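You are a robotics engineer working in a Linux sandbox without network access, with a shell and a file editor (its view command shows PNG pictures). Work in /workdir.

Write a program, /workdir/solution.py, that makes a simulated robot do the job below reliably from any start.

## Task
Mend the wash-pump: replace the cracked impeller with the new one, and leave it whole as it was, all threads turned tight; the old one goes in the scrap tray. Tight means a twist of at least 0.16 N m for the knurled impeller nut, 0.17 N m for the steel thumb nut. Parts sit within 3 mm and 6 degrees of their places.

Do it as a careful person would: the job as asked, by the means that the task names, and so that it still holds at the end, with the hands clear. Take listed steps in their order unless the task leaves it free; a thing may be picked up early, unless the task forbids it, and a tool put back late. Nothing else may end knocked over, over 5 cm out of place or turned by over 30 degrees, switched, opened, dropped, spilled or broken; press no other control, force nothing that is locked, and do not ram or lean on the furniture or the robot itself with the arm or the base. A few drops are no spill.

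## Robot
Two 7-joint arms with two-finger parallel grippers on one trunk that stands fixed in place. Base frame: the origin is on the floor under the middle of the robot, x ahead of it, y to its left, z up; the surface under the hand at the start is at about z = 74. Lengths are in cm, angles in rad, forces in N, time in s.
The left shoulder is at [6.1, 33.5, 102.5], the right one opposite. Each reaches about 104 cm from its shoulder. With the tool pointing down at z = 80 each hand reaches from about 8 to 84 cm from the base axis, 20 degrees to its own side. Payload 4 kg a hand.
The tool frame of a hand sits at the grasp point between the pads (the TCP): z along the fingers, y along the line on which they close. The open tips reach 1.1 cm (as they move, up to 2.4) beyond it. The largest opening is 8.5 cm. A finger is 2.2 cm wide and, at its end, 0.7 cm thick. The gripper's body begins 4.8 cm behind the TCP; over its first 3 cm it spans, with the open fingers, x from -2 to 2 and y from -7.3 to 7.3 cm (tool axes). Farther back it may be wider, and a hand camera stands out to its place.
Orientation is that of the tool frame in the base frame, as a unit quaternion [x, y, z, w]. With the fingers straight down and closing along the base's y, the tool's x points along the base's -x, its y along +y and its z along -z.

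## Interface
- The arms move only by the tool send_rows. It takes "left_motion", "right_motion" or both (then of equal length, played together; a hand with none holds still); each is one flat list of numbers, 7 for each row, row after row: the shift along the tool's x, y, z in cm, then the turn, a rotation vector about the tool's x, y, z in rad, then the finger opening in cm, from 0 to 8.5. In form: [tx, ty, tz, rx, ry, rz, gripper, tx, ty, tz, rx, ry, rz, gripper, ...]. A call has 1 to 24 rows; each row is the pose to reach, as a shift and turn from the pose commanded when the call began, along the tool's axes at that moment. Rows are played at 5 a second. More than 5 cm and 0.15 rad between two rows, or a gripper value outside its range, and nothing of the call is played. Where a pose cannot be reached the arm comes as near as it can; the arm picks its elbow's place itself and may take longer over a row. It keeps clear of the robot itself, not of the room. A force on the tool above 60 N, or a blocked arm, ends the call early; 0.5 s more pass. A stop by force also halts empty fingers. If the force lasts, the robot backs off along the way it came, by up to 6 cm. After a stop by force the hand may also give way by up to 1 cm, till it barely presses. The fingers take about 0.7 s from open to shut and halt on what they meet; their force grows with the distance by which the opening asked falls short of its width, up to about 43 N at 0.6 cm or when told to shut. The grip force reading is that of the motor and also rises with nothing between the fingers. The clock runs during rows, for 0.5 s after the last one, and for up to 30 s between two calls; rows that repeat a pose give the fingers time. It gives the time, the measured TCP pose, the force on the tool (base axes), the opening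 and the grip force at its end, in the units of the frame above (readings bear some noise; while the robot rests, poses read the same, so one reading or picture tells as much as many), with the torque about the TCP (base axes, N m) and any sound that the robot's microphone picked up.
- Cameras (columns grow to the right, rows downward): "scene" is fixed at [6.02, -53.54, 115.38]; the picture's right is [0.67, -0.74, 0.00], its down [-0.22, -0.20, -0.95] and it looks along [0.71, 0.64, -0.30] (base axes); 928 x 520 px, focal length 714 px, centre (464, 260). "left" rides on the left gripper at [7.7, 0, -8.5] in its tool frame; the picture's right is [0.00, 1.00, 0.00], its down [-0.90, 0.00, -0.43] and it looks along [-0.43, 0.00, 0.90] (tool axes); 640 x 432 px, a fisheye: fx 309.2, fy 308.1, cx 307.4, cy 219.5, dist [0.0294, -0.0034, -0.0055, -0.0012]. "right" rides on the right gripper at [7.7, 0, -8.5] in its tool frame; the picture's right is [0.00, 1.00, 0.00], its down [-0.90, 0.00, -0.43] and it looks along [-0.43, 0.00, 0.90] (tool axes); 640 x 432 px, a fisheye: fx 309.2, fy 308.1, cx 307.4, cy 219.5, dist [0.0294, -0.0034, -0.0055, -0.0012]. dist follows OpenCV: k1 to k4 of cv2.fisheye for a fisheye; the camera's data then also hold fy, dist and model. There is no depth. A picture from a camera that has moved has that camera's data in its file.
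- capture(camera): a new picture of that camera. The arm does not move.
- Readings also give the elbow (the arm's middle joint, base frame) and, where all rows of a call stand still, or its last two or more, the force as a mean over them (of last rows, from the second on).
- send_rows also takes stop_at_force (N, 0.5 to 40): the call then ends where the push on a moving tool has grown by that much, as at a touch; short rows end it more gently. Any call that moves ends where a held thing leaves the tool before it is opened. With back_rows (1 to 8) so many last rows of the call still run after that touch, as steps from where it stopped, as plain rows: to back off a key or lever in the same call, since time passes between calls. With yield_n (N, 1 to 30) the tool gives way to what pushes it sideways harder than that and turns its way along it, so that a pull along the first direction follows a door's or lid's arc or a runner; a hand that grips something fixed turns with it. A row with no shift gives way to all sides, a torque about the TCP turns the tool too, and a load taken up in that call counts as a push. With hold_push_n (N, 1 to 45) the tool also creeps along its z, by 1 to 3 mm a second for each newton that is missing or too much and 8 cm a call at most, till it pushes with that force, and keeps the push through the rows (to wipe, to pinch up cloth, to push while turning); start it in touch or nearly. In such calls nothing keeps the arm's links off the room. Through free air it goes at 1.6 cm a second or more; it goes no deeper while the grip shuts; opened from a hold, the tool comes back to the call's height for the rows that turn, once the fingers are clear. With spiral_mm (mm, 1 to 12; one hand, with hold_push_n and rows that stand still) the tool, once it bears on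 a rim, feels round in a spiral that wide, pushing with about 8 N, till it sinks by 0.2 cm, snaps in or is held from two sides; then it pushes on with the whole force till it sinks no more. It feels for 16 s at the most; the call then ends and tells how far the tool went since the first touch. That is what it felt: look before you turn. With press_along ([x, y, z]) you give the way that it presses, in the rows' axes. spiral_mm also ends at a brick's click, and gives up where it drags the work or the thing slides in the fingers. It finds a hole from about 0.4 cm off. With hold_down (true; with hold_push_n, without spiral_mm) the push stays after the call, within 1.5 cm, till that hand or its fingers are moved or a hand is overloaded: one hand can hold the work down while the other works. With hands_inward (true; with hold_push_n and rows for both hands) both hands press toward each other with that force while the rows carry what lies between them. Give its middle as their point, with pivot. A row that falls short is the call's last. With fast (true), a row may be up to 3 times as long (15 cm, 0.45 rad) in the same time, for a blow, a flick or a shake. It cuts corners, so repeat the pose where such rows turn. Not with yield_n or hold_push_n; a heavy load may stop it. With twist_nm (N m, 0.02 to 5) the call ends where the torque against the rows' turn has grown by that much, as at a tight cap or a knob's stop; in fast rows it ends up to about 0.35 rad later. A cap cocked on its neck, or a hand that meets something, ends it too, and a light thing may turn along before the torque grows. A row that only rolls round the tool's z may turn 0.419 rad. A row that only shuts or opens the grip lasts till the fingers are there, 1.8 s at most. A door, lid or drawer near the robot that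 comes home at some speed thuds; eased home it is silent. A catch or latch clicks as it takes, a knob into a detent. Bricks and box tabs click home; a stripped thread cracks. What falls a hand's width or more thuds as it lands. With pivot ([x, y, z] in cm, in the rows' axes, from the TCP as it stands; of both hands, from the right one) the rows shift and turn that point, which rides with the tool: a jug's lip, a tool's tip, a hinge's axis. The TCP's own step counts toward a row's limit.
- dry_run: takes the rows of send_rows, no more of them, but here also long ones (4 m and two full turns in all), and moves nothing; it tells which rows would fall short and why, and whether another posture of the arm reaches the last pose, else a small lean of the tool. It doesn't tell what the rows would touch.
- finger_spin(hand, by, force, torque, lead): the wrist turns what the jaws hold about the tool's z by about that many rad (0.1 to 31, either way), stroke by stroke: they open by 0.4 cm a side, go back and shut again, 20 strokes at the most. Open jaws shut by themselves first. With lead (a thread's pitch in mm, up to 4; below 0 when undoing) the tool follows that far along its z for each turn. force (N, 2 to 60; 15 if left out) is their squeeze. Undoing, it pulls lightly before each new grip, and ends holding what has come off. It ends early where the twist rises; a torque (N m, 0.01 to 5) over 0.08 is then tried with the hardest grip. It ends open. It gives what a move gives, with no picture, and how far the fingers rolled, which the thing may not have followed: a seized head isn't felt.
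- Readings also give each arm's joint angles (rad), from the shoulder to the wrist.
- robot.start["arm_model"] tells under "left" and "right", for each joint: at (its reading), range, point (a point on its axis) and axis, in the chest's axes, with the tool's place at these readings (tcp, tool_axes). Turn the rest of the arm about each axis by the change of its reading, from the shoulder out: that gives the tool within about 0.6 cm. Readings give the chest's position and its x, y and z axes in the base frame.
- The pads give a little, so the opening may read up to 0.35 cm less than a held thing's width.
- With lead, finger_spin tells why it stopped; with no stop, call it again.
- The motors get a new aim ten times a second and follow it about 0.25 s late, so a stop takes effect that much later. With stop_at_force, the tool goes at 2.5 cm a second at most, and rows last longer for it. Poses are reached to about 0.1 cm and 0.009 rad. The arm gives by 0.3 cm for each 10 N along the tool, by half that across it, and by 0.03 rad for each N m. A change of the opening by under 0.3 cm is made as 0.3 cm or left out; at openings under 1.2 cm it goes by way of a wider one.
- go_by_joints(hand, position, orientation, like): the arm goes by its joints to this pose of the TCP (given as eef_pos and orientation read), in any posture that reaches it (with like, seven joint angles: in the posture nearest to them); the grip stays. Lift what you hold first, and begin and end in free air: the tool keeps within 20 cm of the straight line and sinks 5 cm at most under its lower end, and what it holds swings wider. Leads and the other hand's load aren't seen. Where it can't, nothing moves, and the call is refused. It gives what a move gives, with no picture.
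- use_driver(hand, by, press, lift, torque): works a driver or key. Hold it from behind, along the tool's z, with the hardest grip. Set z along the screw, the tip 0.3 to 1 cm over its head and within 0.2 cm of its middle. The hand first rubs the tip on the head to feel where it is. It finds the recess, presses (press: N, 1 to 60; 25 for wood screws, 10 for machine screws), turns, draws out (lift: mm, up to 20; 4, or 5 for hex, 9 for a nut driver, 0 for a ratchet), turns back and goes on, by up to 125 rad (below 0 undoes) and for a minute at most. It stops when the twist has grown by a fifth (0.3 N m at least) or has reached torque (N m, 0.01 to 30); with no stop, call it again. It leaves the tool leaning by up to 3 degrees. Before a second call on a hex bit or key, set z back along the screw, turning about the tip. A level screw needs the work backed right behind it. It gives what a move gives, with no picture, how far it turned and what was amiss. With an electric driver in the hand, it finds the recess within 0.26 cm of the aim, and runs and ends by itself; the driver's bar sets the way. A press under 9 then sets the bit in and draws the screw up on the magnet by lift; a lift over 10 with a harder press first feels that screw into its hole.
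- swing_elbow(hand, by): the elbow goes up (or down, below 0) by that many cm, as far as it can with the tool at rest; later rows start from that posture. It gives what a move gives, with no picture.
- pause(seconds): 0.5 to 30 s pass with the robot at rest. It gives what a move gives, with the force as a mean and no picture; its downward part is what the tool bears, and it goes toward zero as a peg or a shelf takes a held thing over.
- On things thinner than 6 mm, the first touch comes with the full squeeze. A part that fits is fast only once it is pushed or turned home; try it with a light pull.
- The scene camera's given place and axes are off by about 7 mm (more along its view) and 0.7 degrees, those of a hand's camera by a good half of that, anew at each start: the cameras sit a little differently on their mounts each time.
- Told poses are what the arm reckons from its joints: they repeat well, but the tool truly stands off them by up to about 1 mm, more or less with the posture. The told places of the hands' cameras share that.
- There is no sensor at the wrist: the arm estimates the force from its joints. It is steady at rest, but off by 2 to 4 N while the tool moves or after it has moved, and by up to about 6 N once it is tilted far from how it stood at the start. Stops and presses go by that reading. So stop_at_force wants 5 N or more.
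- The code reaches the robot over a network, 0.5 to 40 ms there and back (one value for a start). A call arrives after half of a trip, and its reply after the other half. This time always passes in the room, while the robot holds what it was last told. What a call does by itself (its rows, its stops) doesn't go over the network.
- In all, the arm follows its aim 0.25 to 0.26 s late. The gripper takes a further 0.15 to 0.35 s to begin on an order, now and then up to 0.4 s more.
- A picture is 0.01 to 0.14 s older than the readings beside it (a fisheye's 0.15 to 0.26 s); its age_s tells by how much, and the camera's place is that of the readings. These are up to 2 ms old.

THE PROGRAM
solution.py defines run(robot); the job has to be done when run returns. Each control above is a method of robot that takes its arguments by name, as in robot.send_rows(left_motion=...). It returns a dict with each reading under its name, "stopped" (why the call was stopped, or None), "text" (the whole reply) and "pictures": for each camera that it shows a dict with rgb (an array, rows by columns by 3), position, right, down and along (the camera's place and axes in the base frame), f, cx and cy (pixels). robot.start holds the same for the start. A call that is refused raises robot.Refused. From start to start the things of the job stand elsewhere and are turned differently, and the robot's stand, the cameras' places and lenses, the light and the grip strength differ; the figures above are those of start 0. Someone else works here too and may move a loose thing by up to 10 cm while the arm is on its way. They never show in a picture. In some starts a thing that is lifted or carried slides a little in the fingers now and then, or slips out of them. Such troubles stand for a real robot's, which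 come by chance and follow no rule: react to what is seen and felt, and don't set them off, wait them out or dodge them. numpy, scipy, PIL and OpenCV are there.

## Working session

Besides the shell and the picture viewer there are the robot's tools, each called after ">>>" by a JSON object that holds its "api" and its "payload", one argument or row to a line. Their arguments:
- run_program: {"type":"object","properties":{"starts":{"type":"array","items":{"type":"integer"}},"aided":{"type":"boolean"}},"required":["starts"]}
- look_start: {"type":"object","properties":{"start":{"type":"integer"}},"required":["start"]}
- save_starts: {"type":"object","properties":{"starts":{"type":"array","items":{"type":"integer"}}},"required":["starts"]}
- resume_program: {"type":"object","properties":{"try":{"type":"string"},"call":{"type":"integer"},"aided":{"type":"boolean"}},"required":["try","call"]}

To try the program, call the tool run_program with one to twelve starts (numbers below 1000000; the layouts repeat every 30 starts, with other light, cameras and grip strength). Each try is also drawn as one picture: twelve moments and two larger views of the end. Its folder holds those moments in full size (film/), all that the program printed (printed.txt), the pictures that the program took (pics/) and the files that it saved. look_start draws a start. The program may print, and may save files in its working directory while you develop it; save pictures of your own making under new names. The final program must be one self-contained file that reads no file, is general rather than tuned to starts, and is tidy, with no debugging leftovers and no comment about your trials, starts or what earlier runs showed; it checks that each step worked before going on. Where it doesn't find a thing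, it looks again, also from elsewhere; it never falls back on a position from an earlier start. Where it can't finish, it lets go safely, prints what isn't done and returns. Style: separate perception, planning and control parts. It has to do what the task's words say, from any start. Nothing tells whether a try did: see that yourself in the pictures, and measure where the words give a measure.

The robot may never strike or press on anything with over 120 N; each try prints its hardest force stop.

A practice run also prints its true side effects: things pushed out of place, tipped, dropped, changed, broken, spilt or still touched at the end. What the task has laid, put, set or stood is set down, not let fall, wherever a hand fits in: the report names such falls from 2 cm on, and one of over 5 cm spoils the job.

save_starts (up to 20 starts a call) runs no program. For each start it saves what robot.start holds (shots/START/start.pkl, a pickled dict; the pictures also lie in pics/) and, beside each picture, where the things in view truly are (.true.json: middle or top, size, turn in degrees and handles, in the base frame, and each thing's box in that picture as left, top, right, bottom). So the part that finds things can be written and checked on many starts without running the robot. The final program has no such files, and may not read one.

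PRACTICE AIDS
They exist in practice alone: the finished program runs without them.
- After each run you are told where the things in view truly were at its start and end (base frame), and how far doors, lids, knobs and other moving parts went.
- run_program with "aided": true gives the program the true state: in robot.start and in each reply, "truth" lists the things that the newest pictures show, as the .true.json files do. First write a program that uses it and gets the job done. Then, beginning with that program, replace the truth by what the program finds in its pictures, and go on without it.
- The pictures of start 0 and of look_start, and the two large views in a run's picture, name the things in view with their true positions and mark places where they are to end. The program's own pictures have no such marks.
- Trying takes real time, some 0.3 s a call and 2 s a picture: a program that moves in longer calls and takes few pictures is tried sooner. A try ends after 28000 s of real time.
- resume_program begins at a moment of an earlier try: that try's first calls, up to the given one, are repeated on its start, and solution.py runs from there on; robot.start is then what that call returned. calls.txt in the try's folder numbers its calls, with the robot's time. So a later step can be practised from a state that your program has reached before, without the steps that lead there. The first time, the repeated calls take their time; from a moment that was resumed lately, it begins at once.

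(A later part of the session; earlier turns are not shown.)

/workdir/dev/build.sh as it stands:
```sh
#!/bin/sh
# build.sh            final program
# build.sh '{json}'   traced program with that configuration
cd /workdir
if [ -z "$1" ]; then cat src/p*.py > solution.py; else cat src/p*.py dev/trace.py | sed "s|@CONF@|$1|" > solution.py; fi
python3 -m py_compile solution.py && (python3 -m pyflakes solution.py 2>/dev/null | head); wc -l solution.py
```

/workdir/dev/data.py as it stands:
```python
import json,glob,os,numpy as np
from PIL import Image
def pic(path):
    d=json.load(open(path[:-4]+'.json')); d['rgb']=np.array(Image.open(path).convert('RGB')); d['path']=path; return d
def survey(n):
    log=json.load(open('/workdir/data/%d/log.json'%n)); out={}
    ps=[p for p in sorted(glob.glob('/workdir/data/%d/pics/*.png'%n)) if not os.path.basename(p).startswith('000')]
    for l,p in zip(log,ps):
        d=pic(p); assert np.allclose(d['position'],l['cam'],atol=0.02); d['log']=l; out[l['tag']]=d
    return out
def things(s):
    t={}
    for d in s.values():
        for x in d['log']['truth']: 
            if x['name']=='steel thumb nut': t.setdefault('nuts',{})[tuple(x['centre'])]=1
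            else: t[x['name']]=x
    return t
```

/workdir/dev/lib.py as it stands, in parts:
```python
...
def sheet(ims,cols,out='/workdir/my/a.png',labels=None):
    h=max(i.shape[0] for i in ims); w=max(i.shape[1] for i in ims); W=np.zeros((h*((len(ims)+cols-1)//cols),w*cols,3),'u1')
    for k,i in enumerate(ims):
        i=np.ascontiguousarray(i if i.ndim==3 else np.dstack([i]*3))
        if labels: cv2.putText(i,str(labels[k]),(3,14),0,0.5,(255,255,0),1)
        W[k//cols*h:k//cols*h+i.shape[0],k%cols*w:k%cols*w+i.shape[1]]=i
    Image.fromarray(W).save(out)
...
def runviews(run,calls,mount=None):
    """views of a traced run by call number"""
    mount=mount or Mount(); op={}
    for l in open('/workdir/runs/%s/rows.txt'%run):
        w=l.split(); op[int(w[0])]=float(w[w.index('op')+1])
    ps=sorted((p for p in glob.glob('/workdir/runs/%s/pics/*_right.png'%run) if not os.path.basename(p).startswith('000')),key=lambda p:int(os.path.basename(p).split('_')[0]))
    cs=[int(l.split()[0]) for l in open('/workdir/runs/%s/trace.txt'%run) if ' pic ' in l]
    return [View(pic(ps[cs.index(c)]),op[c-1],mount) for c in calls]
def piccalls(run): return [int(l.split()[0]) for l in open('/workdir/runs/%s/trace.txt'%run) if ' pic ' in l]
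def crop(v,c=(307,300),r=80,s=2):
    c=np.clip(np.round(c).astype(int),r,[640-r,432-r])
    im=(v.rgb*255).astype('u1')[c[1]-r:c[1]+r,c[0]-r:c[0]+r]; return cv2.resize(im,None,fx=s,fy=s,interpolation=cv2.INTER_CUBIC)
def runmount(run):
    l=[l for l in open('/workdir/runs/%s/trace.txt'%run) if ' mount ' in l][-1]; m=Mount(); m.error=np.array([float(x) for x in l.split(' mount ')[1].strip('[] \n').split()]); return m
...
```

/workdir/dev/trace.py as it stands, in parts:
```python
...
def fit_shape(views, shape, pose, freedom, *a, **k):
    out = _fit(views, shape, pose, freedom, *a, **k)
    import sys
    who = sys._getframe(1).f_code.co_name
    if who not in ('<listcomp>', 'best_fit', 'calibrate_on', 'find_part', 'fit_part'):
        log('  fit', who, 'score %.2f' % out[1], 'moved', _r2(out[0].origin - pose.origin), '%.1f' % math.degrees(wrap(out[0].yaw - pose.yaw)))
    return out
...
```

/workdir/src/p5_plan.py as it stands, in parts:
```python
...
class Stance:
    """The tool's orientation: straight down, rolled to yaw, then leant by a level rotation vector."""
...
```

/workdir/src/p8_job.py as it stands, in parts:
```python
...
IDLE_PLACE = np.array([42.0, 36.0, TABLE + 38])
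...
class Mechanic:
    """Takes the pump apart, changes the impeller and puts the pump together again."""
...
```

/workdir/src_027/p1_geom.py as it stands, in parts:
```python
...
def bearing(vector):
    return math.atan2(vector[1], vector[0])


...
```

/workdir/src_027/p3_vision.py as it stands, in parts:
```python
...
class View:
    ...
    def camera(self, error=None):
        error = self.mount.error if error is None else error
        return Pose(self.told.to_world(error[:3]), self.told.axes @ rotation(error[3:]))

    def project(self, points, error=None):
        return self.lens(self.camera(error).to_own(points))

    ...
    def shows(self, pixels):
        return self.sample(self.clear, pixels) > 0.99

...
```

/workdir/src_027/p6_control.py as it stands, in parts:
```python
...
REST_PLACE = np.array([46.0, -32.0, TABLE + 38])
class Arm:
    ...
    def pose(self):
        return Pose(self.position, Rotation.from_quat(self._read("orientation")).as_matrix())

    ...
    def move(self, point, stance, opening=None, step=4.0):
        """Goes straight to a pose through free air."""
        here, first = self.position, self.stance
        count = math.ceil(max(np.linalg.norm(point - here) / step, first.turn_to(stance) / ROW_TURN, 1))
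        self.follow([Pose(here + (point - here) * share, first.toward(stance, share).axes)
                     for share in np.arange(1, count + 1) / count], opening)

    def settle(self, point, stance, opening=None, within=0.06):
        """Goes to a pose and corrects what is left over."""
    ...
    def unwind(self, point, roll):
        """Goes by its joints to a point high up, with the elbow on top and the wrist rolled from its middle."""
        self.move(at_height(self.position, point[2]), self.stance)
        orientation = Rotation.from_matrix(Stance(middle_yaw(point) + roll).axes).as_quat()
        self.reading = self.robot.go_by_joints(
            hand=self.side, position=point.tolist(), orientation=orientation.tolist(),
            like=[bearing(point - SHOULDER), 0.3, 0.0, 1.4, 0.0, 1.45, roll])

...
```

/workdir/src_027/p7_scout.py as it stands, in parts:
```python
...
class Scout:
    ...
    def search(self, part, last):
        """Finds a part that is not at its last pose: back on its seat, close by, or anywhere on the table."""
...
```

```bash
cd /workdir && f(){ awk -v a=$2 -v b=$3 '$1>=a && $1<=b' runs/031_start$1/trace.txt | grep -v "  pic\|calibrate\|study_pump\|back_off\|recover\|check_round" | awk '{$2="";$1=$1};1' | cut -c1-150; }; echo 14; f 14 408 450; echo 15; f 15 450 486 | grep -v sees_on; echo 24; f 24 240 275 | grep -v sees_on; echo 4; f 4 377 392
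```

```text
14
421  fit sees_on_pump score 0.34 moved [0.00 -0.00 0.05] 0.0
421  sees_on_pump thrust collar -> False None lie 0 true [56.9, -10.5, 82.0] -87/0
421  fit sees_on_pump score 0.34 moved [0.00 -0.00 0.05] 0.0
421  sees_on_pump thrust collar -> False None lie 0 true [56.9, -10.5, 82.0] -87/0
421  fit sees_on_pump score 0.34 moved [0.00 -0.00 0.05] 0.0
421  sees_on_pump thrust collar -> False None lie 0 true [56.9, -10.5, 82.0] -87/0
421  fit sees_on_pump score 0.34 moved [0.00 -0.00 0.05] 0.0
421  sees_on_pump thrust collar -> False None lie 0 true [56.9, -10.5, 82.0] -87/0
433  fit spot_part score 0.71 moved [-0.13 -0.12 0.00] 0.0
433  fit spot_part score 0.66 moved [-0.13 0.18 0.00] 0.0
433  fit spot_part score 0.30 moved [0.06 0.07 0.00] 0.0
433  fit spot_part score 0.24 moved [-0.06 -0.05 0.00] 0.0
433  fit spot_part score 0.67 moved [-0.00 0.04 0.00] 0.0
433  fit spot_part score 0.71 moved [-0.15 -0.03 0.00] 0.0
433  fit spot_part score 0.48 moved [0.01 -0.08 0.00] 0.0
433  fit spot_part score 0.24 moved [0.07 0.02 0.00] 0.0
433  fit spot_part score 0.71 moved [0.04 -0.05 0.00] 0.0
433  fit spot_part score 0.37 moved [-0.17 -0.16 0.00] 0.0
433  fit spot_part score 0.58 moved [-0.08 0.19 0.00] 0.0
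433  fit spot_part score 0.36 moved [0.10 -0.04 0.00] 0.0
433  fit spot_part score 0.51 moved [0.05 0.04 0.00] 0.0
433  fit spot_part score 0.60 moved [0.11 -0.07 0.00] 0.0
433  fit spot_part score 0.43 moved [-0.02 -0.16 0.00] 0.0
433  fit spot_part score 0.43 moved [-0.15 -0.02 0.00] 0.0
433  found h0.8 -0.7 P[58.98 -19.93 74.00] -176.3/0.0 0.649
433  fit spot_part score 0.55 moved [0.06 -0.13 0.00] -1.7
433  fit spot_part score 0.48 moved [-0.07 0.01 0.00] -0.4
433  fit spot_part score 0.42 moved [0.16 0.01 0.00] 1.1
433  fit spot_part score 0.39 moved [-0.03 -0.04 0.00] -1.2
433  fit spot_part score 0.31 moved [0.23 -0.48 0.00] -6.9
433  fit spot_part score 0.47 moved [-0.07 0.05 0.00] -11.9
433  fit spot_part score 0.40 moved [0.14 0.31 0.00] -17.5
433  fit spot_part score 0.21 moved [0.26 -0.39 0.00] -11.5
433  fit spot_part score 0.31 moved [-0.25 0.35 0.00] 0.2
433  fit spot_part score 0.38 moved [0.26 -0.07 0.00] 3.0
433  fit spot_part score 0.24 moved [-0.15 0.51 0.00] 3.2
433  fit spot_part score 0.31 moved [0.16 -0.05 0.00] -10.1
433  fit spot_part score 0.33 moved [0.42 -0.22 0.00] 1.0
433  fit spot_part score 0.37 moved [0.06 0.29 0.00] -1.9
433  fit spot_part score 0.24 moved [-0.06 0.11 0.00] 5.9
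433  fit spot_part score 0.40 moved [-0.01 0.02 0.00] 10.9
433  fit spot_part score 0.35 moved [0.48 0.14 0.00] 1.1
433  fit spot_part score 0.40 moved [-0.35 0.01 0.00] 10.1
433  fit spot_part score 0.48 moved [0.00 -0.06 0.00] 2.6
433  fit spot_part score 0.40 moved [-0.02 0.12 0.00] 0.9
433  fit spot_part score 0.40 moved [-0.56 0.01 0.00] -10.0
433  fit spot_part score 0.31 moved [0.08 0.04 0.00] -0.5
433  fit spot_part score 0.42 moved [-0.25 0.01 0.00] -11.6
433  fit spot_part score 0.41 moved [0.11 0.10 0.00] -0.9
433  fit spot_part score 0.38 moved [0.02 -0.19 0.00] -13.9
433  fit spot_part score 0.49 moved [-0.17 0.17 0.00] 5.9
433  fit spot_part score 0.34 moved [0.07 0.01 0.00] 6.7
433  fit spot_part score 0.24 moved [-0.07 0.18 0.00] 29.6
433  fit spot_part score 0.56 moved [0.15 -0.08 0.00] 1.7
433  fit spot_part score 0.36 moved [-0.19 -0.27 0.00] -6.1
433  fit spot_part score 0.32 moved [0.22 0.02 0.00] 9.0
433  fit spot_part score 0.28 moved [-0.02 0.04 0.00] -1.8
433  fit spot_part score 0.70 moved [0.25 0.05 0.00] -22.0
433  fit spot_part score 0.36 moved [0.01 0.21 0.00] 0.4
433  fit spot_part score 0.43 moved [0.10 0.01 0.00] -1.6
433  fit spot_part score 0.48 moved [-0.10 -0.13 0.00] 3.5
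433  fit spot_part score 0.41 moved [-0.06 0.17 0.00] 8.7
433  fit spot_part score 0.41 moved [-0.03 0.05 0.00] 2.6
433  fit spot_part score 0.23 moved [0.26 -0.76 0.00] -11.1
433  fit spot_part score 0.48 moved [-0.10 0.19 0.00] -16.5
433  fit spot_part score 0.42 moved [0.02 -0.06 0.00] -5.5
433  fit spot_part score 0.41 moved [-0.05 0.16 0.00] -10.6
433  fit spot_part score 0.33 moved [-0.07 0.15 0.00] 5.5
433  fit spot_part score 0.39 moved [-0.24 0.33 0.00] -7.6
433  fit spot_part score 0.40 moved [0.12 -0.11 0.00] 5.0
433  fit spot_part score 0.38 moved [-0.05 -0.19 0.00] 6.5
433  fit spot_part score 0.25 moved [0.00 0.04 0.00] 12.3
433  fit spot_part score 0.42 moved [0.33 -0.26 0.00] 15.4
433  fit spot_part score 0.45 moved [-0.12 -0.03 0.00] 2.5
433  fit spot_part score 0.38 moved [-0.07 0.04 0.00] -8.0
433  fit spot_part score 0.43 moved [0.01 0.01 0.00] -2.4
433  fit spot_part score 0.35 moved [-0.04 -0.07 0.00] 4.6
433  fit spot_part score 0.39 moved [-0.01 -0.13 0.00] -7.5
433  fit spot_part score 0.39 moved [0.08 -0.05 0.00] -13.0
433  fit spot_part score 0.43 moved [-0.07 0.18 0.00] -2.4
433  fit spot_part score 0.44 moved [-0.11 -0.03 0.00] -14.0
433  fit spot_part score 0.42 moved [-0.14 0.01 0.00] -10.9
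433  fit spot_part score 0.45 moved [-0.00 -0.25 0.00] -16.5
433  fit spot_part score 0.41 moved [0.22 0.16 0.00] -20.4
433  fit spot_part score 0.26 moved [0.04 0.03 0.00] -1.1
433  fit spot_part score 0.32 moved [0.01 -0.00 0.00] 5.3
433  fit spot_part score 0.35 moved [-0.25 -0.04 0.00] -3.0
433  fit spot_part score 0.26 moved [0.41 0.41 0.00] -5.6
433  fit spot_part score 0.29 moved [-0.30 -0.34 0.00] 4.9
433  fit spot_part score 0.64 moved [0.13 0.04 0.00] -1.7
433  fit spot_part score 0.30 moved [0.33 0.51 0.00] -11.3
433  fit spot_part score 0.27 moved [0.10 -0.06 0.00] 4.7
433  fit spot_part score 0.40 moved [0.04 0.10 0.00] -1.7
433  fit spot_part score 0.36 moved [-0.09 -0.19 0.00] -7.3
433  fit spot_part score 0.31 moved [-0.02 -0.05 0.00] -0.4
433  fit spot_part score 0.29 moved [0.10 0.13 0.00] 2.1
433  fit spot_part score 0.44 moved [0.10 -0.11 0.00] 7.1
433  fit spot_part score 0.40 moved [0.04 -0.21 0.00] -21.2
433  fit spot_part score 0.23 moved [-0.29 1.04 0.00] -5.8
433  fit spot_part score 0.17 moved [-0.29 0.26 0.00] 9.9
433  fit spot_part score 0.43 moved [0.12 -0.14 0.00] -13.5
433  fit spot_part score 0.37 moved [0.07 -0.12 0.00] 3.1
433  fit spot_part score 0.44 moved [0.15 -0.22 0.00] 19.7
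433  fit spot_part score 0.31 moved [0.07 -0.28 0.00] -12.5
433  fit spot_part score 0.46 moved [-0.05 -0.22 0.00] 11.9
433  fit spot_part score 0.31 moved [0.18 -0.07 0.00] 1.4
433  fit spot_part score 0.43 moved [0.08 0.08 0.00] 28.5
433  fit spot_part score 0.46 moved [-0.01 -0.26 0.00] 18.8
433  fit spot_part score 0.46 moved [-0.07 0.02 0.00] -5.2
433  fit spot_part score 0.46 moved [-0.01 -0.27 0.00] 3.8
433  fit spot_part score 0.38 moved [0.21 -0.01 0.00] 17.3
433  fit spot_part score 0.32 moved [0.03 0.06 0.00] 6.7
433  fit spot_part score 0.39 moved [-0.00 -0.35 0.00] 10.1
433  fit spot_part score 0.39 moved [-0.12 -0.12 0.00] -10.0
433  fit spot_part score 0.45 moved [-0.16 0.03 0.00] -8.7
433  fit spot_part score 0.46 moved [-0.07 0.02 0.00] -24.6
433  fit spot_part score 0.42 moved [0.12 -0.23 0.00] -7.0
433  fit spot_part score 0.30 moved [0.15 0.03 0.00] 7.0
433  fit spot_part score 0.43 moved [0.05 -0.08 0.00] -26.6
433  fit spot_part score 0.32 moved [-0.03 0.01 0.00] 0.4
433  fit spot_part score 0.39 moved [0.09 0.22 0.00] -0.7
433  fit spot_part score 0.36 moved [0.20 -0.34 0.00] 11.4
433  fit spot_part score 0.32 moved [0.13 -0.26 0.00] -4.6
433  fit spot_part score 0.46 moved [-0.05 0.03 0.00] 2.9
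433  fit spot_part score 0.42 moved [0.08 0.22 0.00] -2.7
433  fit spot_part score 0.39 moved [0.06 0.18 0.00] -20.3
433  fit spot_part score 0.50 moved [-0.11 -0.03 0.00] -5.2
433  fit spot_part score 0.39 moved [0.08 -1.46 0.00] -3.5
433  fit spot_part score 0.39 moved [0.07 -1.36 0.00] -3.5
433  fit spot_part score 0.39 moved [0.07 -0.23 0.00] -3.8
433  fit spot_part score 0.36 moved [0.14 -0.02 0.00] -3.2
433  fit spot_part score 0.32 moved [0.38 0.18 0.00] 3.3
433  fit spot_part score 0.33 moved [0.11 -0.26 0.00] -2.6
433  fit spot_part score 0.39 moved [-0.01 0.17 0.00] 7.3
433  fit spot_part score 0.34 moved [0.08 0.10 0.00] 1.1
433  fit spot_part score 0.36 moved [-0.03 0.25 0.00] -2.3
433  fit spot_part score 0.32 moved [0.36 0.16 0.00] -16.7
433  fit spot_part score 0.30 moved [-0.44 0.19 0.00] 8.6
433  fit spot_part score 0.24 moved [-0.67 0.42 0.00] -5.4
433  fit spot_part score 0.31 moved [-0.01 -0.03 0.00] -11.3
433  fit spot_part score 0.21 moved [-0.03 0.33 0.00] -3.4
433  fit spot_part score 0.32 moved [-0.11 -0.04 0.00] 3.5
433  fit spot_part score 0.49 moved [-0.03 -0.10 0.00] -1.7
433  fit spot_part score 0.37 moved [0.12 -0.05 0.00] 18.7
433  fit spot_part score 0.31 moved [0.23 -0.00 0.00] 2.4
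433  fit spot_part score 0.37 moved [0.24 0.04 0.00] 4.9
433  fit spot_part score 0.44 moved [0.01 0.13 0.00] -3.8
433  fit spot_part score 0.36 moved [0.05 0.01 0.00] 21.4
433  fit spot_part score 0.43 moved [0.11 0.04 0.00] 4.0
433  fit spot_part score 0.37 moved [0.09 0.05 0.00] 14.9
433  fit spot_part score 0.53 moved [-0.02 -0.02 0.00] 9.5
433  fit spot_part score 0.29 moved [0.17 -0.06 0.00] 23.3
433  fit spot_part score 0.37 moved [0.27 -0.02 0.00] 8.4
433  fit spot_part score 0.27 moved [-0.37 -0.21 0.00] 4.7
433  fit spot_part score 0.57 moved [0.23 -0.26 0.00] -9.3
433  fit spot_part score 0.38 moved [-0.01 -0.09 0.00] 3.0
433  fit spot_part score 0.33 moved [0.14 0.09 0.00] 30.8
433  fit spot_part score 0.38 moved [-0.02 0.13 0.00] -3.2
433  fit spot_part score 0.60 moved [-0.24 -0.07 0.00] -6.0
433  fit spot_part score 0.34 moved [0.07 -0.10 0.00] 0.7
433  fit spot_part score 0.35 moved [0.04 0.55 0.00] 21.1
433  fit spot_part score 0.33 moved [0.10 0.13 0.00] 15.8
433  found h2.2 -0.2 P[72.17 7.73 74.00] 161.5/0.0 0.564
433  find_loose thrust collar P[56.92 -10.45 85.30] -176.3/0.4 18.000 -> True P[58.98 -19.93 74.00] -176.3/0.0 lie 0 true [56.9, -10.5, 82.0] -87/0
433  search thrust collar P[56.92 -10.45 85.30] -176.3/0.4 -> None P[58.98 -19.93 74.00] -176.3/0.0 lie 0 true [56.9, -10.5, 82.0] -87/0
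445  == STEP 9 put the cracked impeller in the scrap tray (1564 s)
448  fit track_pump score 0.77 moved [-0.02 0.03 0.00] 0.1
448  track_pump -> True P[62.94 -8.30 74.00] -176.6/0.0 true [63.0, -8.3, 80.0] -87/0
448  hover_at_seat cracked impeller -> S(-4.65 0.00)
15
463  fit spot_part score 0.64 moved [0.09 0.09 0.00] 0.0
463  fit spot_part score 0.59 moved [0.09 -0.01 0.00] 0.0
463  fit spot_part score 0.27 moved [-0.06 -0.22 0.00] 0.0
463  fit spot_part score 0.23 moved [-0.18 0.01 0.00] 0.0
463  fit spot_part score 0.54 moved [0.10 -0.01 0.00] 0.0
463  fit spot_part score 0.51 moved [0.06 -0.12 0.00] 0.0
463  fit spot_part score 0.40 moved [0.04 -0.05 0.00] 0.0
463  fit spot_part score 0.33 moved [0.01 0.05 0.00] 0.0
463  fit spot_part score 0.40 moved [0.08 -0.06 0.00] 0.0
463  fit spot_part score 0.36 moved [0.06 -0.15 0.00] 0.0
463  fit spot_part score 0.27 moved [0.13 -0.15 0.00] 0.0
463  fit spot_part score 0.42 moved [0.06 -0.12 0.00] 0.0
463  fit spot_part score 0.29 moved [-0.07 -0.05 0.00] 0.0
463  fit spot_part score 0.27 moved [0.14 0.02 0.00] 0.0
463  fit spot_part score 0.24 moved [0.16 0.14 0.00] 0.0
463  found h0.8 -0.7 P[73.77 -24.01 74.00] 145.9/0.0 0.582
463  fit spot_part score 0.34 moved [-0.08 -0.03 0.00] 10.6
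463  fit spot_part score 0.45 moved [-0.05 0.01 0.00] 0.5
463  fit spot_part score 0.42 moved [0.12 -0.08 0.00] -3.1
463  fit spot_part score 0.45 moved [0.13 0.23 0.00] -0.4
463  fit spot_part score 0.52 moved [0.10 -0.06 0.00] 1.8
463  fit spot_part score 0.42 moved [-0.06 -0.34 0.00] -4.0
463  fit spot_part score 0.34 moved [0.07 0.08 0.00] 10.0
463  fit spot_part score 0.48 moved [0.17 0.23 0.00] 1.3
463  fit spot_part score 0.45 moved [0.18 -0.26 0.00] -0.6
463  fit spot_part score 0.32 moved [0.07 -0.11 0.00] -3.5
463  fit spot_part score 0.45 moved [0.01 -0.13 0.00] 9.1
463  fit spot_part score 0.40 moved [-0.07 -0.10 0.00] 4.3
463  fit spot_part score 0.50 moved [0.06 0.27 0.00] 11.5
463  fit spot_part score 0.35 moved [0.14 0.24 0.00] 2.1
463  fit spot_part score 0.39 moved [0.05 0.32 0.00] 9.9
463  fit spot_part score 0.42 moved [0.02 -0.04 0.00] -4.5
463  fit spot_part score 0.39 moved [-0.05 -0.11 0.00] 9.6
463  fit spot_part score 0.51 moved [0.34 -0.05 0.00] -6.8
463  fit spot_part score 0.41 moved [-0.63 0.84 0.00] -11.5
463  fit spot_part score 0.36 moved [0.26 -0.26 0.00] -3.4
463  fit spot_part score 0.52 moved [-0.03 -0.04 0.00] 2.8
463  fit spot_part score 0.36 moved [0.16 -0.06 0.00] 2.7
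463  fit spot_part score 0.38 moved [0.20 -0.14 0.00] -9.1
463  fit spot_part score 0.48 moved [-0.10 0.33 0.00] 3.5
463  fit spot_part score 0.51 moved [-0.04 -0.06 0.00] -16.9
463  fit spot_part score 0.36 moved [-0.44 -0.05 0.00] -7.8
463  fit spot_part score 0.48 moved [0.21 0.33 0.00] -15.9
463  fit spot_part score 0.44 moved [0.25 -0.11 0.00] -5.2
463  fit spot_part score 0.32 moved [-0.04 0.13 0.00] 13.6
463  fit spot_part score 0.47 moved [0.03 -0.38 0.00] -18.1
463  fit spot_part score 0.35 moved [0.03 0.18 0.00] -15.5
463  fit spot_part score 0.26 moved [0.31 -0.04 0.00] 11.3
463  fit spot_part score 0.31 moved [-0.02 -0.13 0.00] -3.9
463  fit spot_part score 0.37 moved [0.10 0.26 0.00] 5.7
463  fit spot_part score 0.32 moved [0.03 0.04 0.00] -5.0
463  fit spot_part score 0.27 moved [0.16 -0.03 0.00] -4.3
463  fit spot_part score 0.33 moved [-0.23 -0.26 0.00] -8.4
463  fit spot_part score 0.40 moved [-0.12 -0.14 0.00] -3.4
463  fit spot_part score 0.47 moved [0.17 0.11 0.00] 1.6
463  fit spot_part score 0.44 moved [-0.16 -0.08 0.00] -0.8
463  fit spot_part score 0.38 moved [0.15 0.22 0.00] 14.3
463  fit spot_part score 0.39 moved [-0.02 0.77 0.00] -1.0
463  fit spot_part score 0.32 moved [0.05 0.69 0.00] -1.1
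463  fit spot_part score 0.46 moved [-0.28 0.66 0.00] 12.8
463  fit spot_part score 0.74 moved [0.03 -0.21 0.00] 1.9
463  fit spot_part score 0.72 moved [0.01 -0.22 0.00] 1.1
463  fit spot_part score 0.71 moved [0.08 -0.48 0.00] 1.9
463  fit spot_part score 0.40 moved [0.09 0.03 0.00] -3.2
463  fit spot_part score 0.35 moved [-0.07 -0.05 0.00] 4.8
463  fit spot_part score 0.35 moved [-0.18 0.43 0.00] 4.1
463  fit spot_part score 0.37 moved [0.31 -0.58 0.00] -6.5
463  fit spot_part score 0.36 moved [-0.05 0.13 0.00] 4.8
463  fit spot_part score 0.46 moved [0.07 -0.09 0.00] 8.0
463  fit spot_part score 0.31 moved [-0.21 0.28 0.00] 13.2
463  fit spot_part score 0.38 moved [0.05 0.16 0.00] -10.8
463  fit spot_part score 0.36 moved [0.02 -0.03 0.00] 10.4
463  fit spot_part score 0.46 moved [-0.08 0.12 0.00] -7.0
463  fit spot_part score 0.37 moved [0.01 0.02 0.00] -11.7
463  fit spot_part score 0.25 moved [-0.20 0.28 0.00] 23.9
463  fit spot_part score 0.46 moved [0.07 -0.09 0.00] -12.0
463  fit spot_part score 0.33 moved [-0.05 -0.08 0.00] 10.1
463  fit spot_part score 0.41 moved [-0.39 0.10 0.00] -12.3
463  fit spot_part score 0.28 moved [-0.29 0.31 0.00] 12.3
463  fit spot_part score 0.40 moved [-0.04 0.09 0.00] 11.7
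463  fit spot_part score 0.34 moved [-0.07 -0.08 0.00] -3.8
463  fit spot_part score 0.40 moved [-0.04 0.09 0.00] -7.9
< truncated lines 254-621 >
...0.30 moved [0.15 0.04 0.00] 3.9
253  fit spot_part score 0.27 moved [-0.11 0.06 0.00] -7.6
253  fit spot_part score 0.31 moved [-0.06 0.06 0.00] -8.8
253  fit spot_part score 0.22 moved [-0.05 -0.00 0.00] 3.3
253  fit spot_part score 0.21 moved [0.04 -0.04 0.00] 6.7
253  fit spot_part score 0.19 moved [-0.14 -0.06 0.00] 4.1
253  fit spot_part score 0.30 moved [0.04 -0.02 0.00] -17.6
253  fit spot_part score 0.22 moved [-0.08 0.04 0.00] -0.4
253  fit spot_part score 0.23 moved [-0.18 0.01 0.00] -10.7
253  fit spot_part score 0.22 moved [-0.33 -0.44 0.00] 1.4
253  fit spot_part score 0.40 moved [-0.30 0.13 0.00] 19.0
253  fit spot_part score 0.18 moved [0.03 -0.16 0.00] 20.9
253  fit spot_part score 0.37 moved [0.04 0.09 0.00] -1.2
253  fit spot_part score 0.28 moved [0.05 0.06 0.00] -0.1
253  fit spot_part score 0.43 moved [-0.12 0.08 0.00] 0.1
253  fit spot_part score 0.21 moved [-0.03 -0.07 0.00] 15.8
253  fit spot_part score 0.21 moved [-0.02 0.09 0.00] -3.5
253  fit spot_part score 0.20 moved [-0.03 -0.03 0.00] -1.0
253  fit spot_part score 0.21 moved [-0.04 0.01 0.00] 0.3
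253  fit spot_part score 0.24 moved [-0.02 -0.14 0.00] 3.7
253  fit spot_part score 0.31 moved [0.18 -0.39 0.00] -4.2
253  fit spot_part score 0.22 moved [-0.09 -0.05 0.00] 8.5
253  fit spot_part score 0.17 moved [-0.18 0.34 0.00] -4.2
253  fit spot_part score 0.20 moved [0.16 0.14 0.00] 1.5
253  fit spot_part score 0.30 moved [-0.21 0.25 0.00] 0.9
253  fit spot_part score 0.23 moved [-0.05 -0.03 0.00] 2.6
253  fit spot_part score 0.22 moved [0.01 -0.06 0.00] 4.8
253  fit spot_part score 0.49 moved [-0.01 0.00 0.00] -0.7
253  fit spot_part score 0.46 moved [-0.21 0.08 0.00] 9.9
253  fit spot_part score 0.40 moved [0.15 0.07 0.00] 10.2
253  fit spot_part score 0.46 moved [0.20 -0.02 0.00] 9.2
253  fit spot_part score 0.34 moved [0.11 -0.03 0.00] -1.9
253  fit spot_part score 0.38 moved [-0.25 0.20 0.00] -9.9
253  fit spot_part score 0.44 moved [0.28 -0.12 0.00] -9.9
253  fit spot_part score 0.43 moved [-0.35 0.29 0.00] -11.0
253  fit spot_part score 0.33 moved [-0.34 -0.08 0.00] 0.0
253  fit spot_part score 0.40 moved [0.14 0.09 0.00] -4.1
253  fit spot_part score 0.21 moved [0.01 0.06 0.00] -0.9
253  fit spot_part score 0.28 moved [-0.41 0.03 0.00] -8.5
253  fit spot_part score 0.31 moved [-0.09 -0.09 0.00] 1.4
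253  fit spot_part score 0.29 moved [-0.14 0.17 0.00] 1.7
253  fit spot_part score 0.29 moved [-0.04 0.00 0.00] -4.5
253  fit spot_part score 0.35 moved [0.06 -0.06 0.00] 10.0
253  fit spot_part score 0.42 moved [0.17 0.09 0.00] 19.3
253  fit spot_part score 0.21 moved [0.04 -0.58 0.00] 1.6
253  fit spot_part score 0.24 moved [0.04 0.25 0.00] -1.8
253  fit spot_part score 0.33 moved [0.16 -0.23 0.00] -3.9
253  fit spot_part score 0.23 moved [0.13 0.01 0.00] -0.6
253  fit spot_part score 0.36 moved [0.24 0.07 0.00] 18.6
253  fit spot_part score 0.26 moved [-0.01 -0.14 0.00] -5.5
253  fit spot_part score 0.40 moved [0.12 0.11 0.00] 9.4
253  fit spot_part score 0.39 moved [0.09 -0.15 0.00] 9.4
253  fit spot_part score 0.36 moved [-0.07 0.07 0.00] -1.4
253  fit spot_part score 0.39 moved [0.09 -0.14 0.00] -10.3
253  fit spot_part score 0.31 moved [-0.05 0.09 0.00] -8.5
253  fit spot_part score 0.30 moved [0.10 0.10 0.00] -6.1
253  fit spot_part score 0.18 moved [-0.01 0.01 0.00] -2.5
253  fit spot_part score 0.41 moved [0.11 0.04 0.00] -0.8
253  fit spot_part score 0.40 moved [-0.10 -0.12 0.00] -0.3
253  fit spot_part score 0.32 moved [0.14 -0.26 0.00] -19.5
253  fit spot_part score 0.21 moved [0.06 -0.22 0.00] -5.5
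253  fit spot_part score 0.26 moved [-0.04 0.04 0.00] 1.9
253  fit spot_part score 0.46 moved [0.72 -0.14 0.00] 9.6
253  fit spot_part score 0.45 moved [0.21 -0.03 0.00] 10.2
253  fit spot_part score 0.43 moved [0.56 -0.19 0.00] 9.9
253  fit spot_part score 0.43 moved [0.07 -0.08 0.00] -8.8
253  fit spot_part score 0.45 moved [-0.18 0.06 0.00] -9.4
253  fit spot_part score 0.42 moved [0.93 -0.43 0.00] -11.2
253  fit spot_part score 0.36 moved [0.12 -0.03 0.00] -3.7
253  fit spot_part score 0.27 moved [-0.07 -0.10 0.00] 9.8
253  fit spot_part score 0.41 moved [0.10 -0.27 0.00] 18.9
253  fit spot_part score 0.46 moved [0.14 0.46 0.00] -0.4
253  fit spot_part score 0.23 moved [-0.03 0.42 0.00] 10.0
253  fit spot_part score 0.43 moved [-0.30 0.12 0.00] -17.8
253  fit spot_part score 0.27 moved [0.11 -0.27 0.00] -1.2
253  fit spot_part score 0.21 moved [0.14 -0.12 0.00] 0.6
253  fit spot_part score 0.39 moved [0.03 -0.07 0.00] 7.6
253  fit spot_part score 0.41 moved [-0.11 0.03 0.00] 10.9
253  fit spot_part score 0.39 moved [0.03 -0.07 0.00] -12.4
253  fit spot_part score 0.41 moved [-0.11 0.03 0.00] -9.1
253  fit spot_part score 0.30 moved [-0.19 -0.02 0.00] -22.1
253  fit spot_part score 0.30 moved [-0.07 0.05 0.00] 1.8
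253  fit spot_part score 0.42 moved [0.13 0.19 0.00] 0.0
253  fit spot_part score 0.27 moved [-0.00 -0.16 0.00] -0.0
253  fit spot_part score 0.34 moved [0.07 0.17 0.00] -0.5
253  fit spot_part score 0.23 moved [0.24 0.22 0.00] -19.4
253  fit spot_part score 0.35 moved [0.07 0.17 0.00] -19.7
253  fit spot_part score 0.22 moved [-0.32 0.34 0.00] -11.7
253  fit spot_part score 0.21 moved [0.07 0.01 0.00] -2.0
253  fit spot_part score 0.29 moved [-0.13 0.02 0.00] -2.2
253  fit spot_part score 0.22 moved [-0.09 0.04 0.00] 1.8
253  fit spot_part score 0.22 moved [-0.00 0.02 0.00] 4.8
253  fit spot_part score 0.45 moved [-0.20 0.03 0.00] -2.6
253  fit spot_part score 0.45 moved [-0.21 0.15 0.00] 9.9
253  fit spot_part score 0.47 moved [0.17 0.06 0.00] 10.1
253  fit spot_part score 0.34 moved [-0.04 0.05 0.00] -2.8
253  fit spot_part score 0.44 moved [0.20 -0.03 0.00] -9.7
253  fit spot_part score 0.37 moved [-0.59 0.25 0.00] -10.5
253  fit spot_part score 0.33 moved [-0.33 -0.12 0.00] 0.8
253  fit spot_part score 0.22 moved [0.01 0.14 0.00] -0.2
253  fit spot_part score 0.32 moved [0.07 -0.07 0.00] 9.7
253  fit spot_part score 0.67 moved [0.04 0.05 0.00] -5.0
253  fit spot_part score 0.47 moved [0.04 0.12 0.00] -0.9
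253  fit spot_part score 0.39 moved [-0.01 0.06 0.00] 1.3
253  fit spot_part score 0.33 moved [0.12 0.07 0.00] 5.4
253  fit spot_part score 0.35 moved [0.06 -0.06 0.00] -3.2
253  fit spot_part score 0.34 moved [-0.03 -0.00 0.00] 4.6
253  fit spot_part score 0.28 moved [0.10 0.03 0.00] 4.5
253  fit spot_part score 0.26 moved [0.04 -0.02 0.00] -3.0
253  fit spot_part score 0.44 moved [-0.10 0.16 0.00] -2.6
253  fit spot_part score 0.35 moved [0.09 -0.25 0.00] 3.8
253  fit spot_part score 0.30 moved [-0.20 -0.21 0.00] -12.7
253  fit spot_part score 0.27 moved [-0.00 -0.10 0.00] -2.6
253  fit spot_part score 0.32 moved [0.11 -0.06 0.00] 2.5
253  fit spot_part score 0.20 moved [0.04 -0.04 0.00] -0.5
253  fit spot_part score 0.21 moved [0.10 -0.05 0.00] 0.9
253  fit spot_part score 0.30 moved [-0.01 -0.00 0.00] 0.7
253  fit spot_part score 0.30 moved [-0.05 0.02 0.00] -2.5
253  fit spot_part score 0.27 moved [-0.17 0.08 0.00] 4.0
253  fit spot_part score 0.30 moved [-0.10 0.23 0.00] 12.3
253  fit spot_part score 0.29 moved [-0.34 -0.03 0.00] -7.6
253  fit spot_part score 0.31 moved [0.04 -0.03 0.00] -5.3
253  fit spot_part score 0.28 moved [-0.34 0.09 0.00] -2.0
253  fit spot_part score 0.31 moved [0.05 -0.03 0.00] -3.8
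253  fit spot_part score 0.38 moved [0.12 0.16 0.00] 12.0
253  fit spot_part score 0.32 moved [0.15 -0.07 0.00] -1.6
253  fit spot_part score 0.30 moved [-0.14 -0.05 0.00] 6.9
253  fit spot_part score 0.21 moved [0.30 0.08 0.00] 13.1
253  fit spot_part score 0.42 moved [0.15 0.07 0.00] -3.7
253  fit spot_part score 0.35 moved [-0.09 -0.00 0.00] 1.0
253  fit spot_part score 0.30 moved [0.05 0.01 0.00] 1.8
253  fit spot_part score 0.26 moved [-0.05 0.12 0.00] 11.0
253  fit spot_part score 0.46 moved [-0.20 -0.26 0.00] 2.2
253  fit spot_part score 0.24 moved [-0.05 -0.01 0.00] -4.1
253  fit spot_part score 0.29 moved [-0.10 -0.14 0.00] 5.8
253  fit spot_part score 0.34 moved [-0.06 -0.02 0.00] -2.6
253  fit spot_part score 0.41 moved [-0.06 -0.06 0.00] -1.7
253  fit spot_part score 0.40 moved [0.03 -0.02 0.00] 8.4
253  fit spot_part score 0.41 moved [-0.16 -0.07 0.00] -0.9
253  fit spot_part score 0.32 moved [-0.10 -0.11 0.00] -0.6
253  fit spot_part score 0.43 moved [0.06 0.10 0.00] -0.3
253  fit spot_part score 0.32 moved [-0.00 -0.03 0.00] -5.0
253  fit spot_part score 0.30 moved [0.05 -0.02 0.00] -3.8
253  fit spot_part score 0.27 moved [0.00 0.28 0.00] 7.2
253  fit spot_part score 0.34 moved [-0.11 -0.05 0.00] 6.3
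253  fit spot_part score 0.24 moved [-0.03 -0.04 0.00] 2.5
253  fit spot_part score 0.28 moved [-0.04 0.04 0.00] 4.1
253  fit spot_part score 0.37 moved [-0.05 0.12 0.00] -11.4
253  fit spot_part score 0.39 moved [0.07 0.13 0.00] -2.4
253  fit spot_part score 0.35 moved [0.01 -0.03 0.00] 13.0
253  fit spot_part score 0.26 moved [-0.30 0.35 0.00] -7.4
253  fit spot_part score 0.27 moved [-0.03 0.02 0.00] -9.9
253  fit spot_part score 0.47 moved [-0.06 0.10 0.00] -2.6
253  fit spot_part score 0.34 moved [0.09 -0.00 0.00] -1.1
253  fit spot_part score 0.30 moved [-0.19 0.11 0.00] -10.8
253  fit spot_part score 0.26 moved [0.16 0.06 0.00] 1.8
253  fit spot_part score 0.30 moved [0.03 -0.01 0.00] -1.5
253  fit spot_part score 0.33 moved [-0.06 0.03 0.00] -0.5
253  fit spot_part score 0.24 moved [0.00 0.15 0.00] -11.8
253  fit spot_part score 0.18 moved [0.05 0.07 0.00] 0.8
253  fit spot_part score 0.35 moved [-0.02 0.01 0.00] -0.1
253  fit spot_part score 0.42 moved [0.11 -0.05 0.00] 11.1
253  fit spot_part score 0.30 moved [-0.04 0.01 0.00] 3.1
253  fit spot_part score 0.39 moved [0.01 0.03 0.00] 3.4
253  fit spot_part score 0.27 moved [-0.11 -0.07 0.00] -0.5
253  fit spot_part score 0.39 moved [0.10 -0.02 0.00] -1.6
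253  fit spot_part score 0.37 moved [0.03 -0.07 0.00] 4.9
253  fit spot_part score 0.35 moved [-0.16 -0.17 0.00] 1.2
253  fit spot_part score 0.25 moved [0.21 0.06 0.00] -6.3
253  fit spot_part score 0.36 moved [-0.00 0.05 0.00] 2.8
253  fit spot_part score 0.19 moved [-0.10 -0.25 0.00] -4.7
253  fit spot_part score 0.44 moved [-0.03 -0.07 0.00] 0.7
253  fit spot_part score 0.47 moved [-0.10 0.08 0.00] -9.3
253  fit spot_part score 0.35 moved [0.05 0.24 0.00] 1.2
253  fit spot_part score 0.31 moved [-0.12 0.04 0.00] 1.1
253  fit spot_part score 0.45 moved [0.00 -0.08 0.00] -17.6
253  fit spot_part score 0.30 moved [0.10 0.12 0.00] 1.0
253  fit spot_part score 0.22 moved [0.05 -0.07 0.00] 1.0
253  fit spot_part score 0.26 moved [-0.03 0.13 0.00] -0.8
253  fit spot_part score 0.35 moved [-0.08 0.02 0.00] 5.7
253  fit spot_part score 0.30 moved [0.02 0.04 0.00] 14.9
253  fit spot_part score 0.23 moved [-0.00 -0.05 0.00] 0.2
253  fit spot_part score 0.26 moved [0.03 0.04 0.00] -13.4
253  fit spot_part score 0.36 moved [-0.09 0.09 0.00] 2.2
253  fit spot_part score 0.24 moved [0.34 -0.37 0.00] 4.7
253  fit spot_part score 0.26 moved [0.09 -0.17 0.00] -0.8
253  fit spot_part score 0.38 moved [0.04 -0.14 0.00] 17.2
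253  fit spot_part score 0.41 moved [0.04 0.11 0.00] -1.0
253  fit spot_part score 0.30 moved [-0.43 0.19 0.00] 5.2
253  fit spot_part score 0.33 moved [0.03 0.01 0.00] 7.1
253  fit spot_part score 0.31 moved [0.17 -0.12 0.00] -0.5
253  fit spot_part score 0.41 moved [-0.29 0.11 0.00] -3.9
253  fit spot_part score 0.31 moved [-0.33 0.05 0.00] -2.6
253  fit spot_part score 0.25 moved [-0.06 0.07 0.00] -0.3
253  fit spot_part score 0.33 moved [0.03 0.02 0.00] -11.4
253  fit spot_part score 0.35 moved [0.22 0.10 0.00] -0.8
253  fit spot_part score 0.39 moved [-0.24 0.08 0.00] -6.5
253  fit spot_part score 0.32 moved [0.00 -0.03 0.00] -1.7
253  fit spot_part score 0.27 moved [-0.12 -0.04 0.00] 0.3
253  fit spot_part score 0.26 moved [0.27 0.10 0.00] 3.1
253  fit spot_part score 0.36 moved [-0.01 0.12 0.00] 2.3
253  fit spot_part score 0.25 moved [-0.07 -0.01 0.00] 4.0
253  fit spot_part score 0.29 moved [-0.03 -0.09 0.00] 3.8
253  fit spot_part score 0.45 moved [0.11 -0.12 0.00] 6.1
253  fit spot_part score 0.28 moved [0.07 0.02 0.00] -8.8
253  fit spot_part score 0.21 moved [0.13 0.29 0.00] -5.7
253  fit spot_part score 0.34 moved [0.08 -0.01 0.00] -9.4
253  fit spot_part score 0.37 moved [-0.01 -0.09 0.00] 2.9
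253  fit spot_part score 0.38 moved [-0.07 -0.06 0.00] -2.1
253  fit spot_part score 0.32 moved [-0.04 -0.02 0.00] 2.5
253  fit spot_part score 0.26 moved [-0.00 0.04 0.00] -2.0
253  fit spot_part score 0.33 moved [0.02 -0.44 0.00] -8.8
253  fit spot_part score 0.24 moved [-0.10 -0.02 0.00] 6.0
253  fit spot_part score 0.26 moved [0.06 -0.36 0.00] 4.5
253  fit spot_part score 0.26 moved [0.04 0.02 0.00] 1.4
253  fit spot_part score 0.31 moved [0.01 -0.03 0.00] -2.9
253  fit spot_part score 0.24 moved [0.05 -0.02 0.00] -3.8
253  fit spot_part score 0.31 moved [-0.04 -0.03 0.00] 4.1
253  fit spot_part score 0.24 moved [0.11 -0.12 0.00] -1.5
253  fit spot_part score 0.29 moved [-0.10 0.12 0.00] 4.0
253  fit spot_part score 0.30 moved [-0.07 -0.15 0.00] 16.3
253  fit spot_part score 0.39 moved [-0.02 0.02 0.00] -9.7
253  fit spot_part score 0.22 moved [-0.07 -0.06 0.00] 2.0
253  fit spot_part score 0.36 moved [-0.07 -0.02 0.00] -0.1
253  fit spot_part score 0.30 moved [-0.09 0.07 0.00] 5.3
253  fit spot_part score 0.29 moved [-0.02 -0.05 0.00] 1.9
253  fit spot_part score 0.23 moved [0.10 0.10 0.00] 10.2
253  fit spot_part score 0.32 moved [0.05 -0.11 0.00] -7.8
253  fit spot_part score 0.34 moved [-0.00 -0.02 0.00] 1.0
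253  fit spot_part score 0.35 moved [-0.05 0.04 0.00] 5.4
253  fit spot_part score 0.23 moved [-0.14 -0.00 0.00] 0.3
253  fit spot_part score 0.37 moved [-0.10 -0.11 0.00] 10.7
253  fit spot_part score 0.19 moved [-0.09 -0.12 0.00] 6.2
253  fit spot_part score 0.24 moved [0.04 -0.04 0.00] -1.0
253  fit spot_part score 0.25 moved [0.23 0.06 0.00] -0.8
253  fit spot_part score 0.27 moved [-0.13 0.13 0.00] 7.6
253  fit spot_part score 0.30 moved [-0.09 -0.03 0.00] 6.3
253  fit spot_part score 0.37 moved [-0.09 0.11 0.00] -9.0
253  fit spot_part score 0.25 moved [-0.08 -0.13 0.00] 4.3
253  fit spot_part score 0.33 moved [-0.03 -0.01 0.00] -1.2
253  fit spot_part score 0.37 moved [-0.18 -0.10 0.00] -6.7
253  fit spot_part score 0.25 moved [0.09 0.05 0.00] -6.8
253  fit spot_part score 0.28 moved [-0.10 0.12 0.00] -2.2
253  find_loose thumb nut 3 P[62.00 -4.52 74.00] 162.1/0.0 10.300 0.000 0.800 7.600 -> True P[58.67 -0.69 81.60] 162.1/0.0 lie 0 true [58.6, -0.7, 82.
253  search thumb nut 3 P[58.69 -0.72 86.45] 66.6/0.6 -> None P[58.67 -0.69 81.60] 162.1/0.0 lie 0 true [58.6, -0.7, 82.3] 144/0
269  fit sees_standing score 0.82 moved [0.06 -0.04 0.00] 0.0
269  sees_standing thumb nut 3 -> True P[58.73 -0.73 81.60] 162.1/0.0 lie 0 true [58.6, -0.7, 82.3] 144/0
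269  hover_over thumb nut 3 [67.60 -27.60 74.00] -> S(-1.36 0.00)
4
390  fit sees_on_pump score 0.51 moved [0.01 -0.02 -0.20] 0.0
390  sees_on_pump knurled impeller nut -> True None lie 0
390  search knurled impeller nut P[62.14 -14.99 85.21] 81.3/0.2 -> None None lie 0
```

```bash
cd /workdir && sed -i "s/('<listcomp>', 'best_fit', 'calibrate_on', 'find_part', 'fit_part')/('<listcomp>', 'best_fit', 'calibrate_on', 'find_part', 'fit_part', 'spot_part')/" dev/trace.py && cat > dev/t_drops.py <<'E'
exec(open('/workdir/dev/lib.py').read())
import re
def lastdrop(run):
    L=open('/workdir/runs/%s/trace.txt'%run).read().split('\n')
    l=[l for l in L if 'DROPPED' in l][-1]; c=int(l.split()[0])
    g=re.search(r'true \[(.*?)\]',l); return c,(np.array([float(x) for x in g.group(1).split(',')]) if g else None)
if __name__=='__main__':
    ims=[];lab=[]
    for s in (14,5,1,15,16,24,10,26):
        run='031_start%d'%s; c,p=lastdrop(run); cs=[k for k in piccalls(run) if k>c][:8]
        vs=runviews(run,cs,runmount(run))
        vs=[v for v in vs if v.shows(v.project(p[None,None]))[0,0]]
        vs.sort(key=lambda v:np.linalg.norm(v.camera().origin-p))
        for v in (vs[0],vs[2]):
            r=70 if s in (16,10,26,24) else 45
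            ims.append(cv2.resize(crop(v,v.project(p[None])[0],r,1),(280,280),interpolation=cv2.INTER_CUBIC)); lab.append(s)
    sheet(ims,4,labels=lab)
E
python3 dev/t_drops.py
```

```text
(no output)
```

View /workdir/my/a.png

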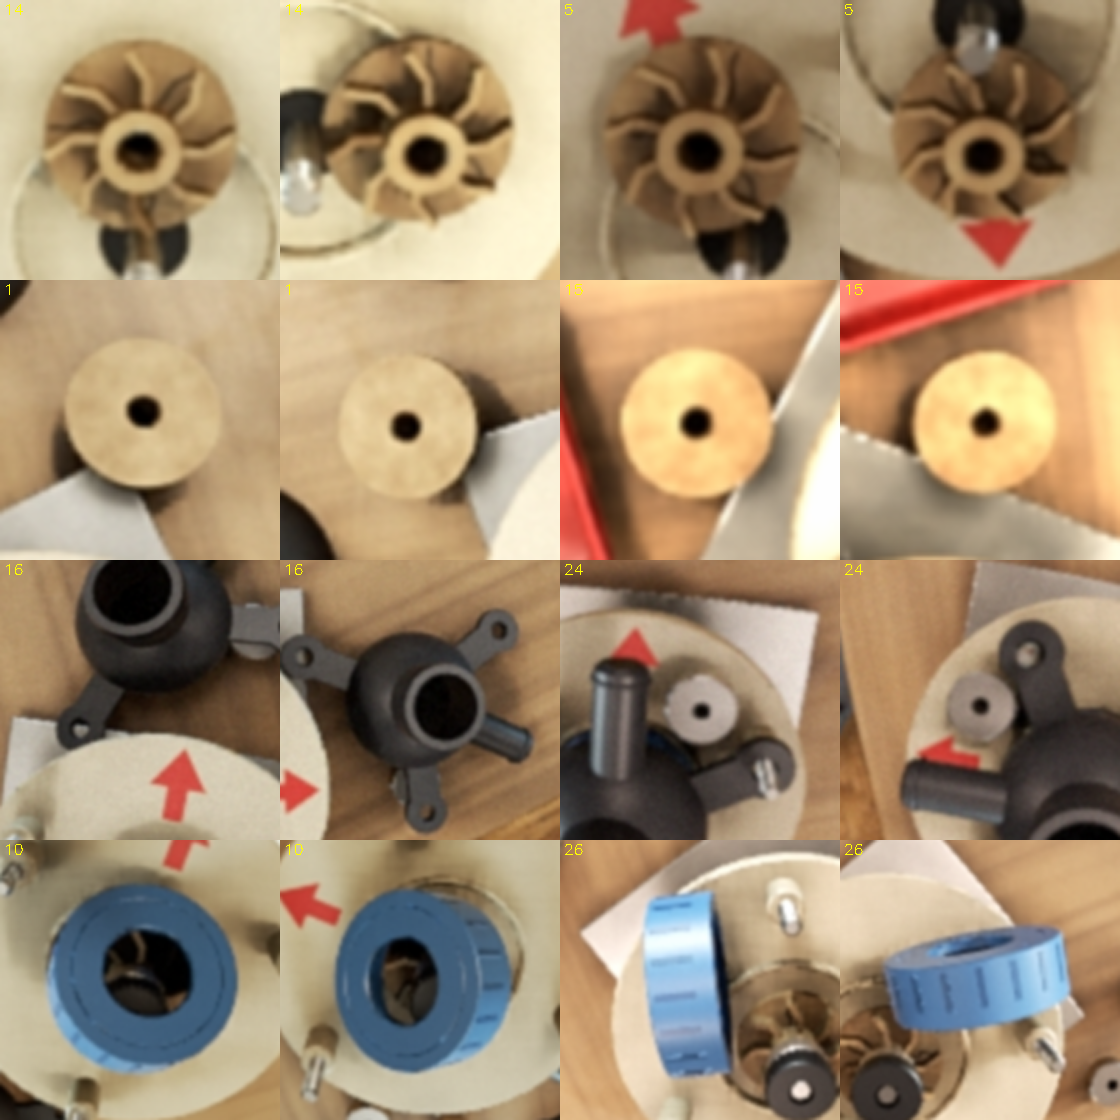

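```bash
cd /workdir && cat > dev/q_hand.py <<'E'
def _look(self):
    arm = self.arm
    self.idle_arm.move(IDLE_PLACE, self.idle_arm.stance)
    arm.unwind(REST_PLACE, 0.0)
    P = np.array([38.0, -25.0, 104.0]); b = bearing(P - np.array([6.02, -53.54, 0])); out = []
    for yaw in (b - math.pi / 2 - math.pi, b - math.pi):
        arm.move(P, Stance(yaw), 3.25); arm.settle(P, Stance(yaw)); arm.reading = arm.robot.pause(seconds=1.0)
        out.append((arm.pose.origin, arm.pose.axes, arm.robot.capture(camera='scene')['pictures']['scene']))
    pickle.dump(out, open('hand.pkl', 'wb'))
    raise TimeoutError
Mechanic.look_over_table = _look
E
dev/build.sh '{"last":0,"probe":"/workdir/dev/q_hand.py"}'
```

```text
2062 solution.py
```

>>> {"api": "run_program", "payload": {
  "starts": [1],
  "aided": true
}}

```text
start 1: the program ran to its end; ended at 19 s after 9 calls; force stops 0; side effects: none; picture: runs/032_start1/film.png
truly, at the start (base frame, cm): wash pump motor middle [60.1, -15.5, 80.0], turned -83.0 degrees; new impeller middle [60.4, -30.4, 74.9], turned -86.0 degrees; diffuser ring middle [60.1, -15.5, 82.6], turned -83.0 degrees; pump cover middle [60.4, -15.5, 86.2], turned -83.0 degrees; steel thumb nut middle [65.9, -14.8, 84.9], turned -83.0 degrees; steel thumb nut middle [56.7, -10.8, 84.9], turned -83.0 degrees; steel thumb nut middle [57.8, -20.8, 84.9], turned -83.0 degrees; scrap top [80.1, 12.3, 74.4], turned -73.0 degrees
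truly, at the end (base frame, cm): wash pump motor middle [60.1, -15.5, 80.0], turned -83.0 degrees; new impeller middle [60.4, -30.4, 74.9], turned -86.0 degrees; diffuser ring middle [60.1, -15.5, 82.6], turned -83.0 degrees; pump cover middle [60.4, -15.5, 86.2], turned -83.0 degrees; knurled impeller nut middle [60.1, -15.5, 85.1], turned -83.0 degrees; steel thumb nut middle [65.9, -14.8, 84.9], turned -83.0 degrees; steel thumb nut middle [56.7, -10.8, 84.9], turned -83.0 degrees; steel thumb nut middle [57.8, -20.8, 84.9], turned -83.0 degrees; scrap top [80.1, 12.3, 74.4], turned -73.0 degrees
DEV LIMIT
```

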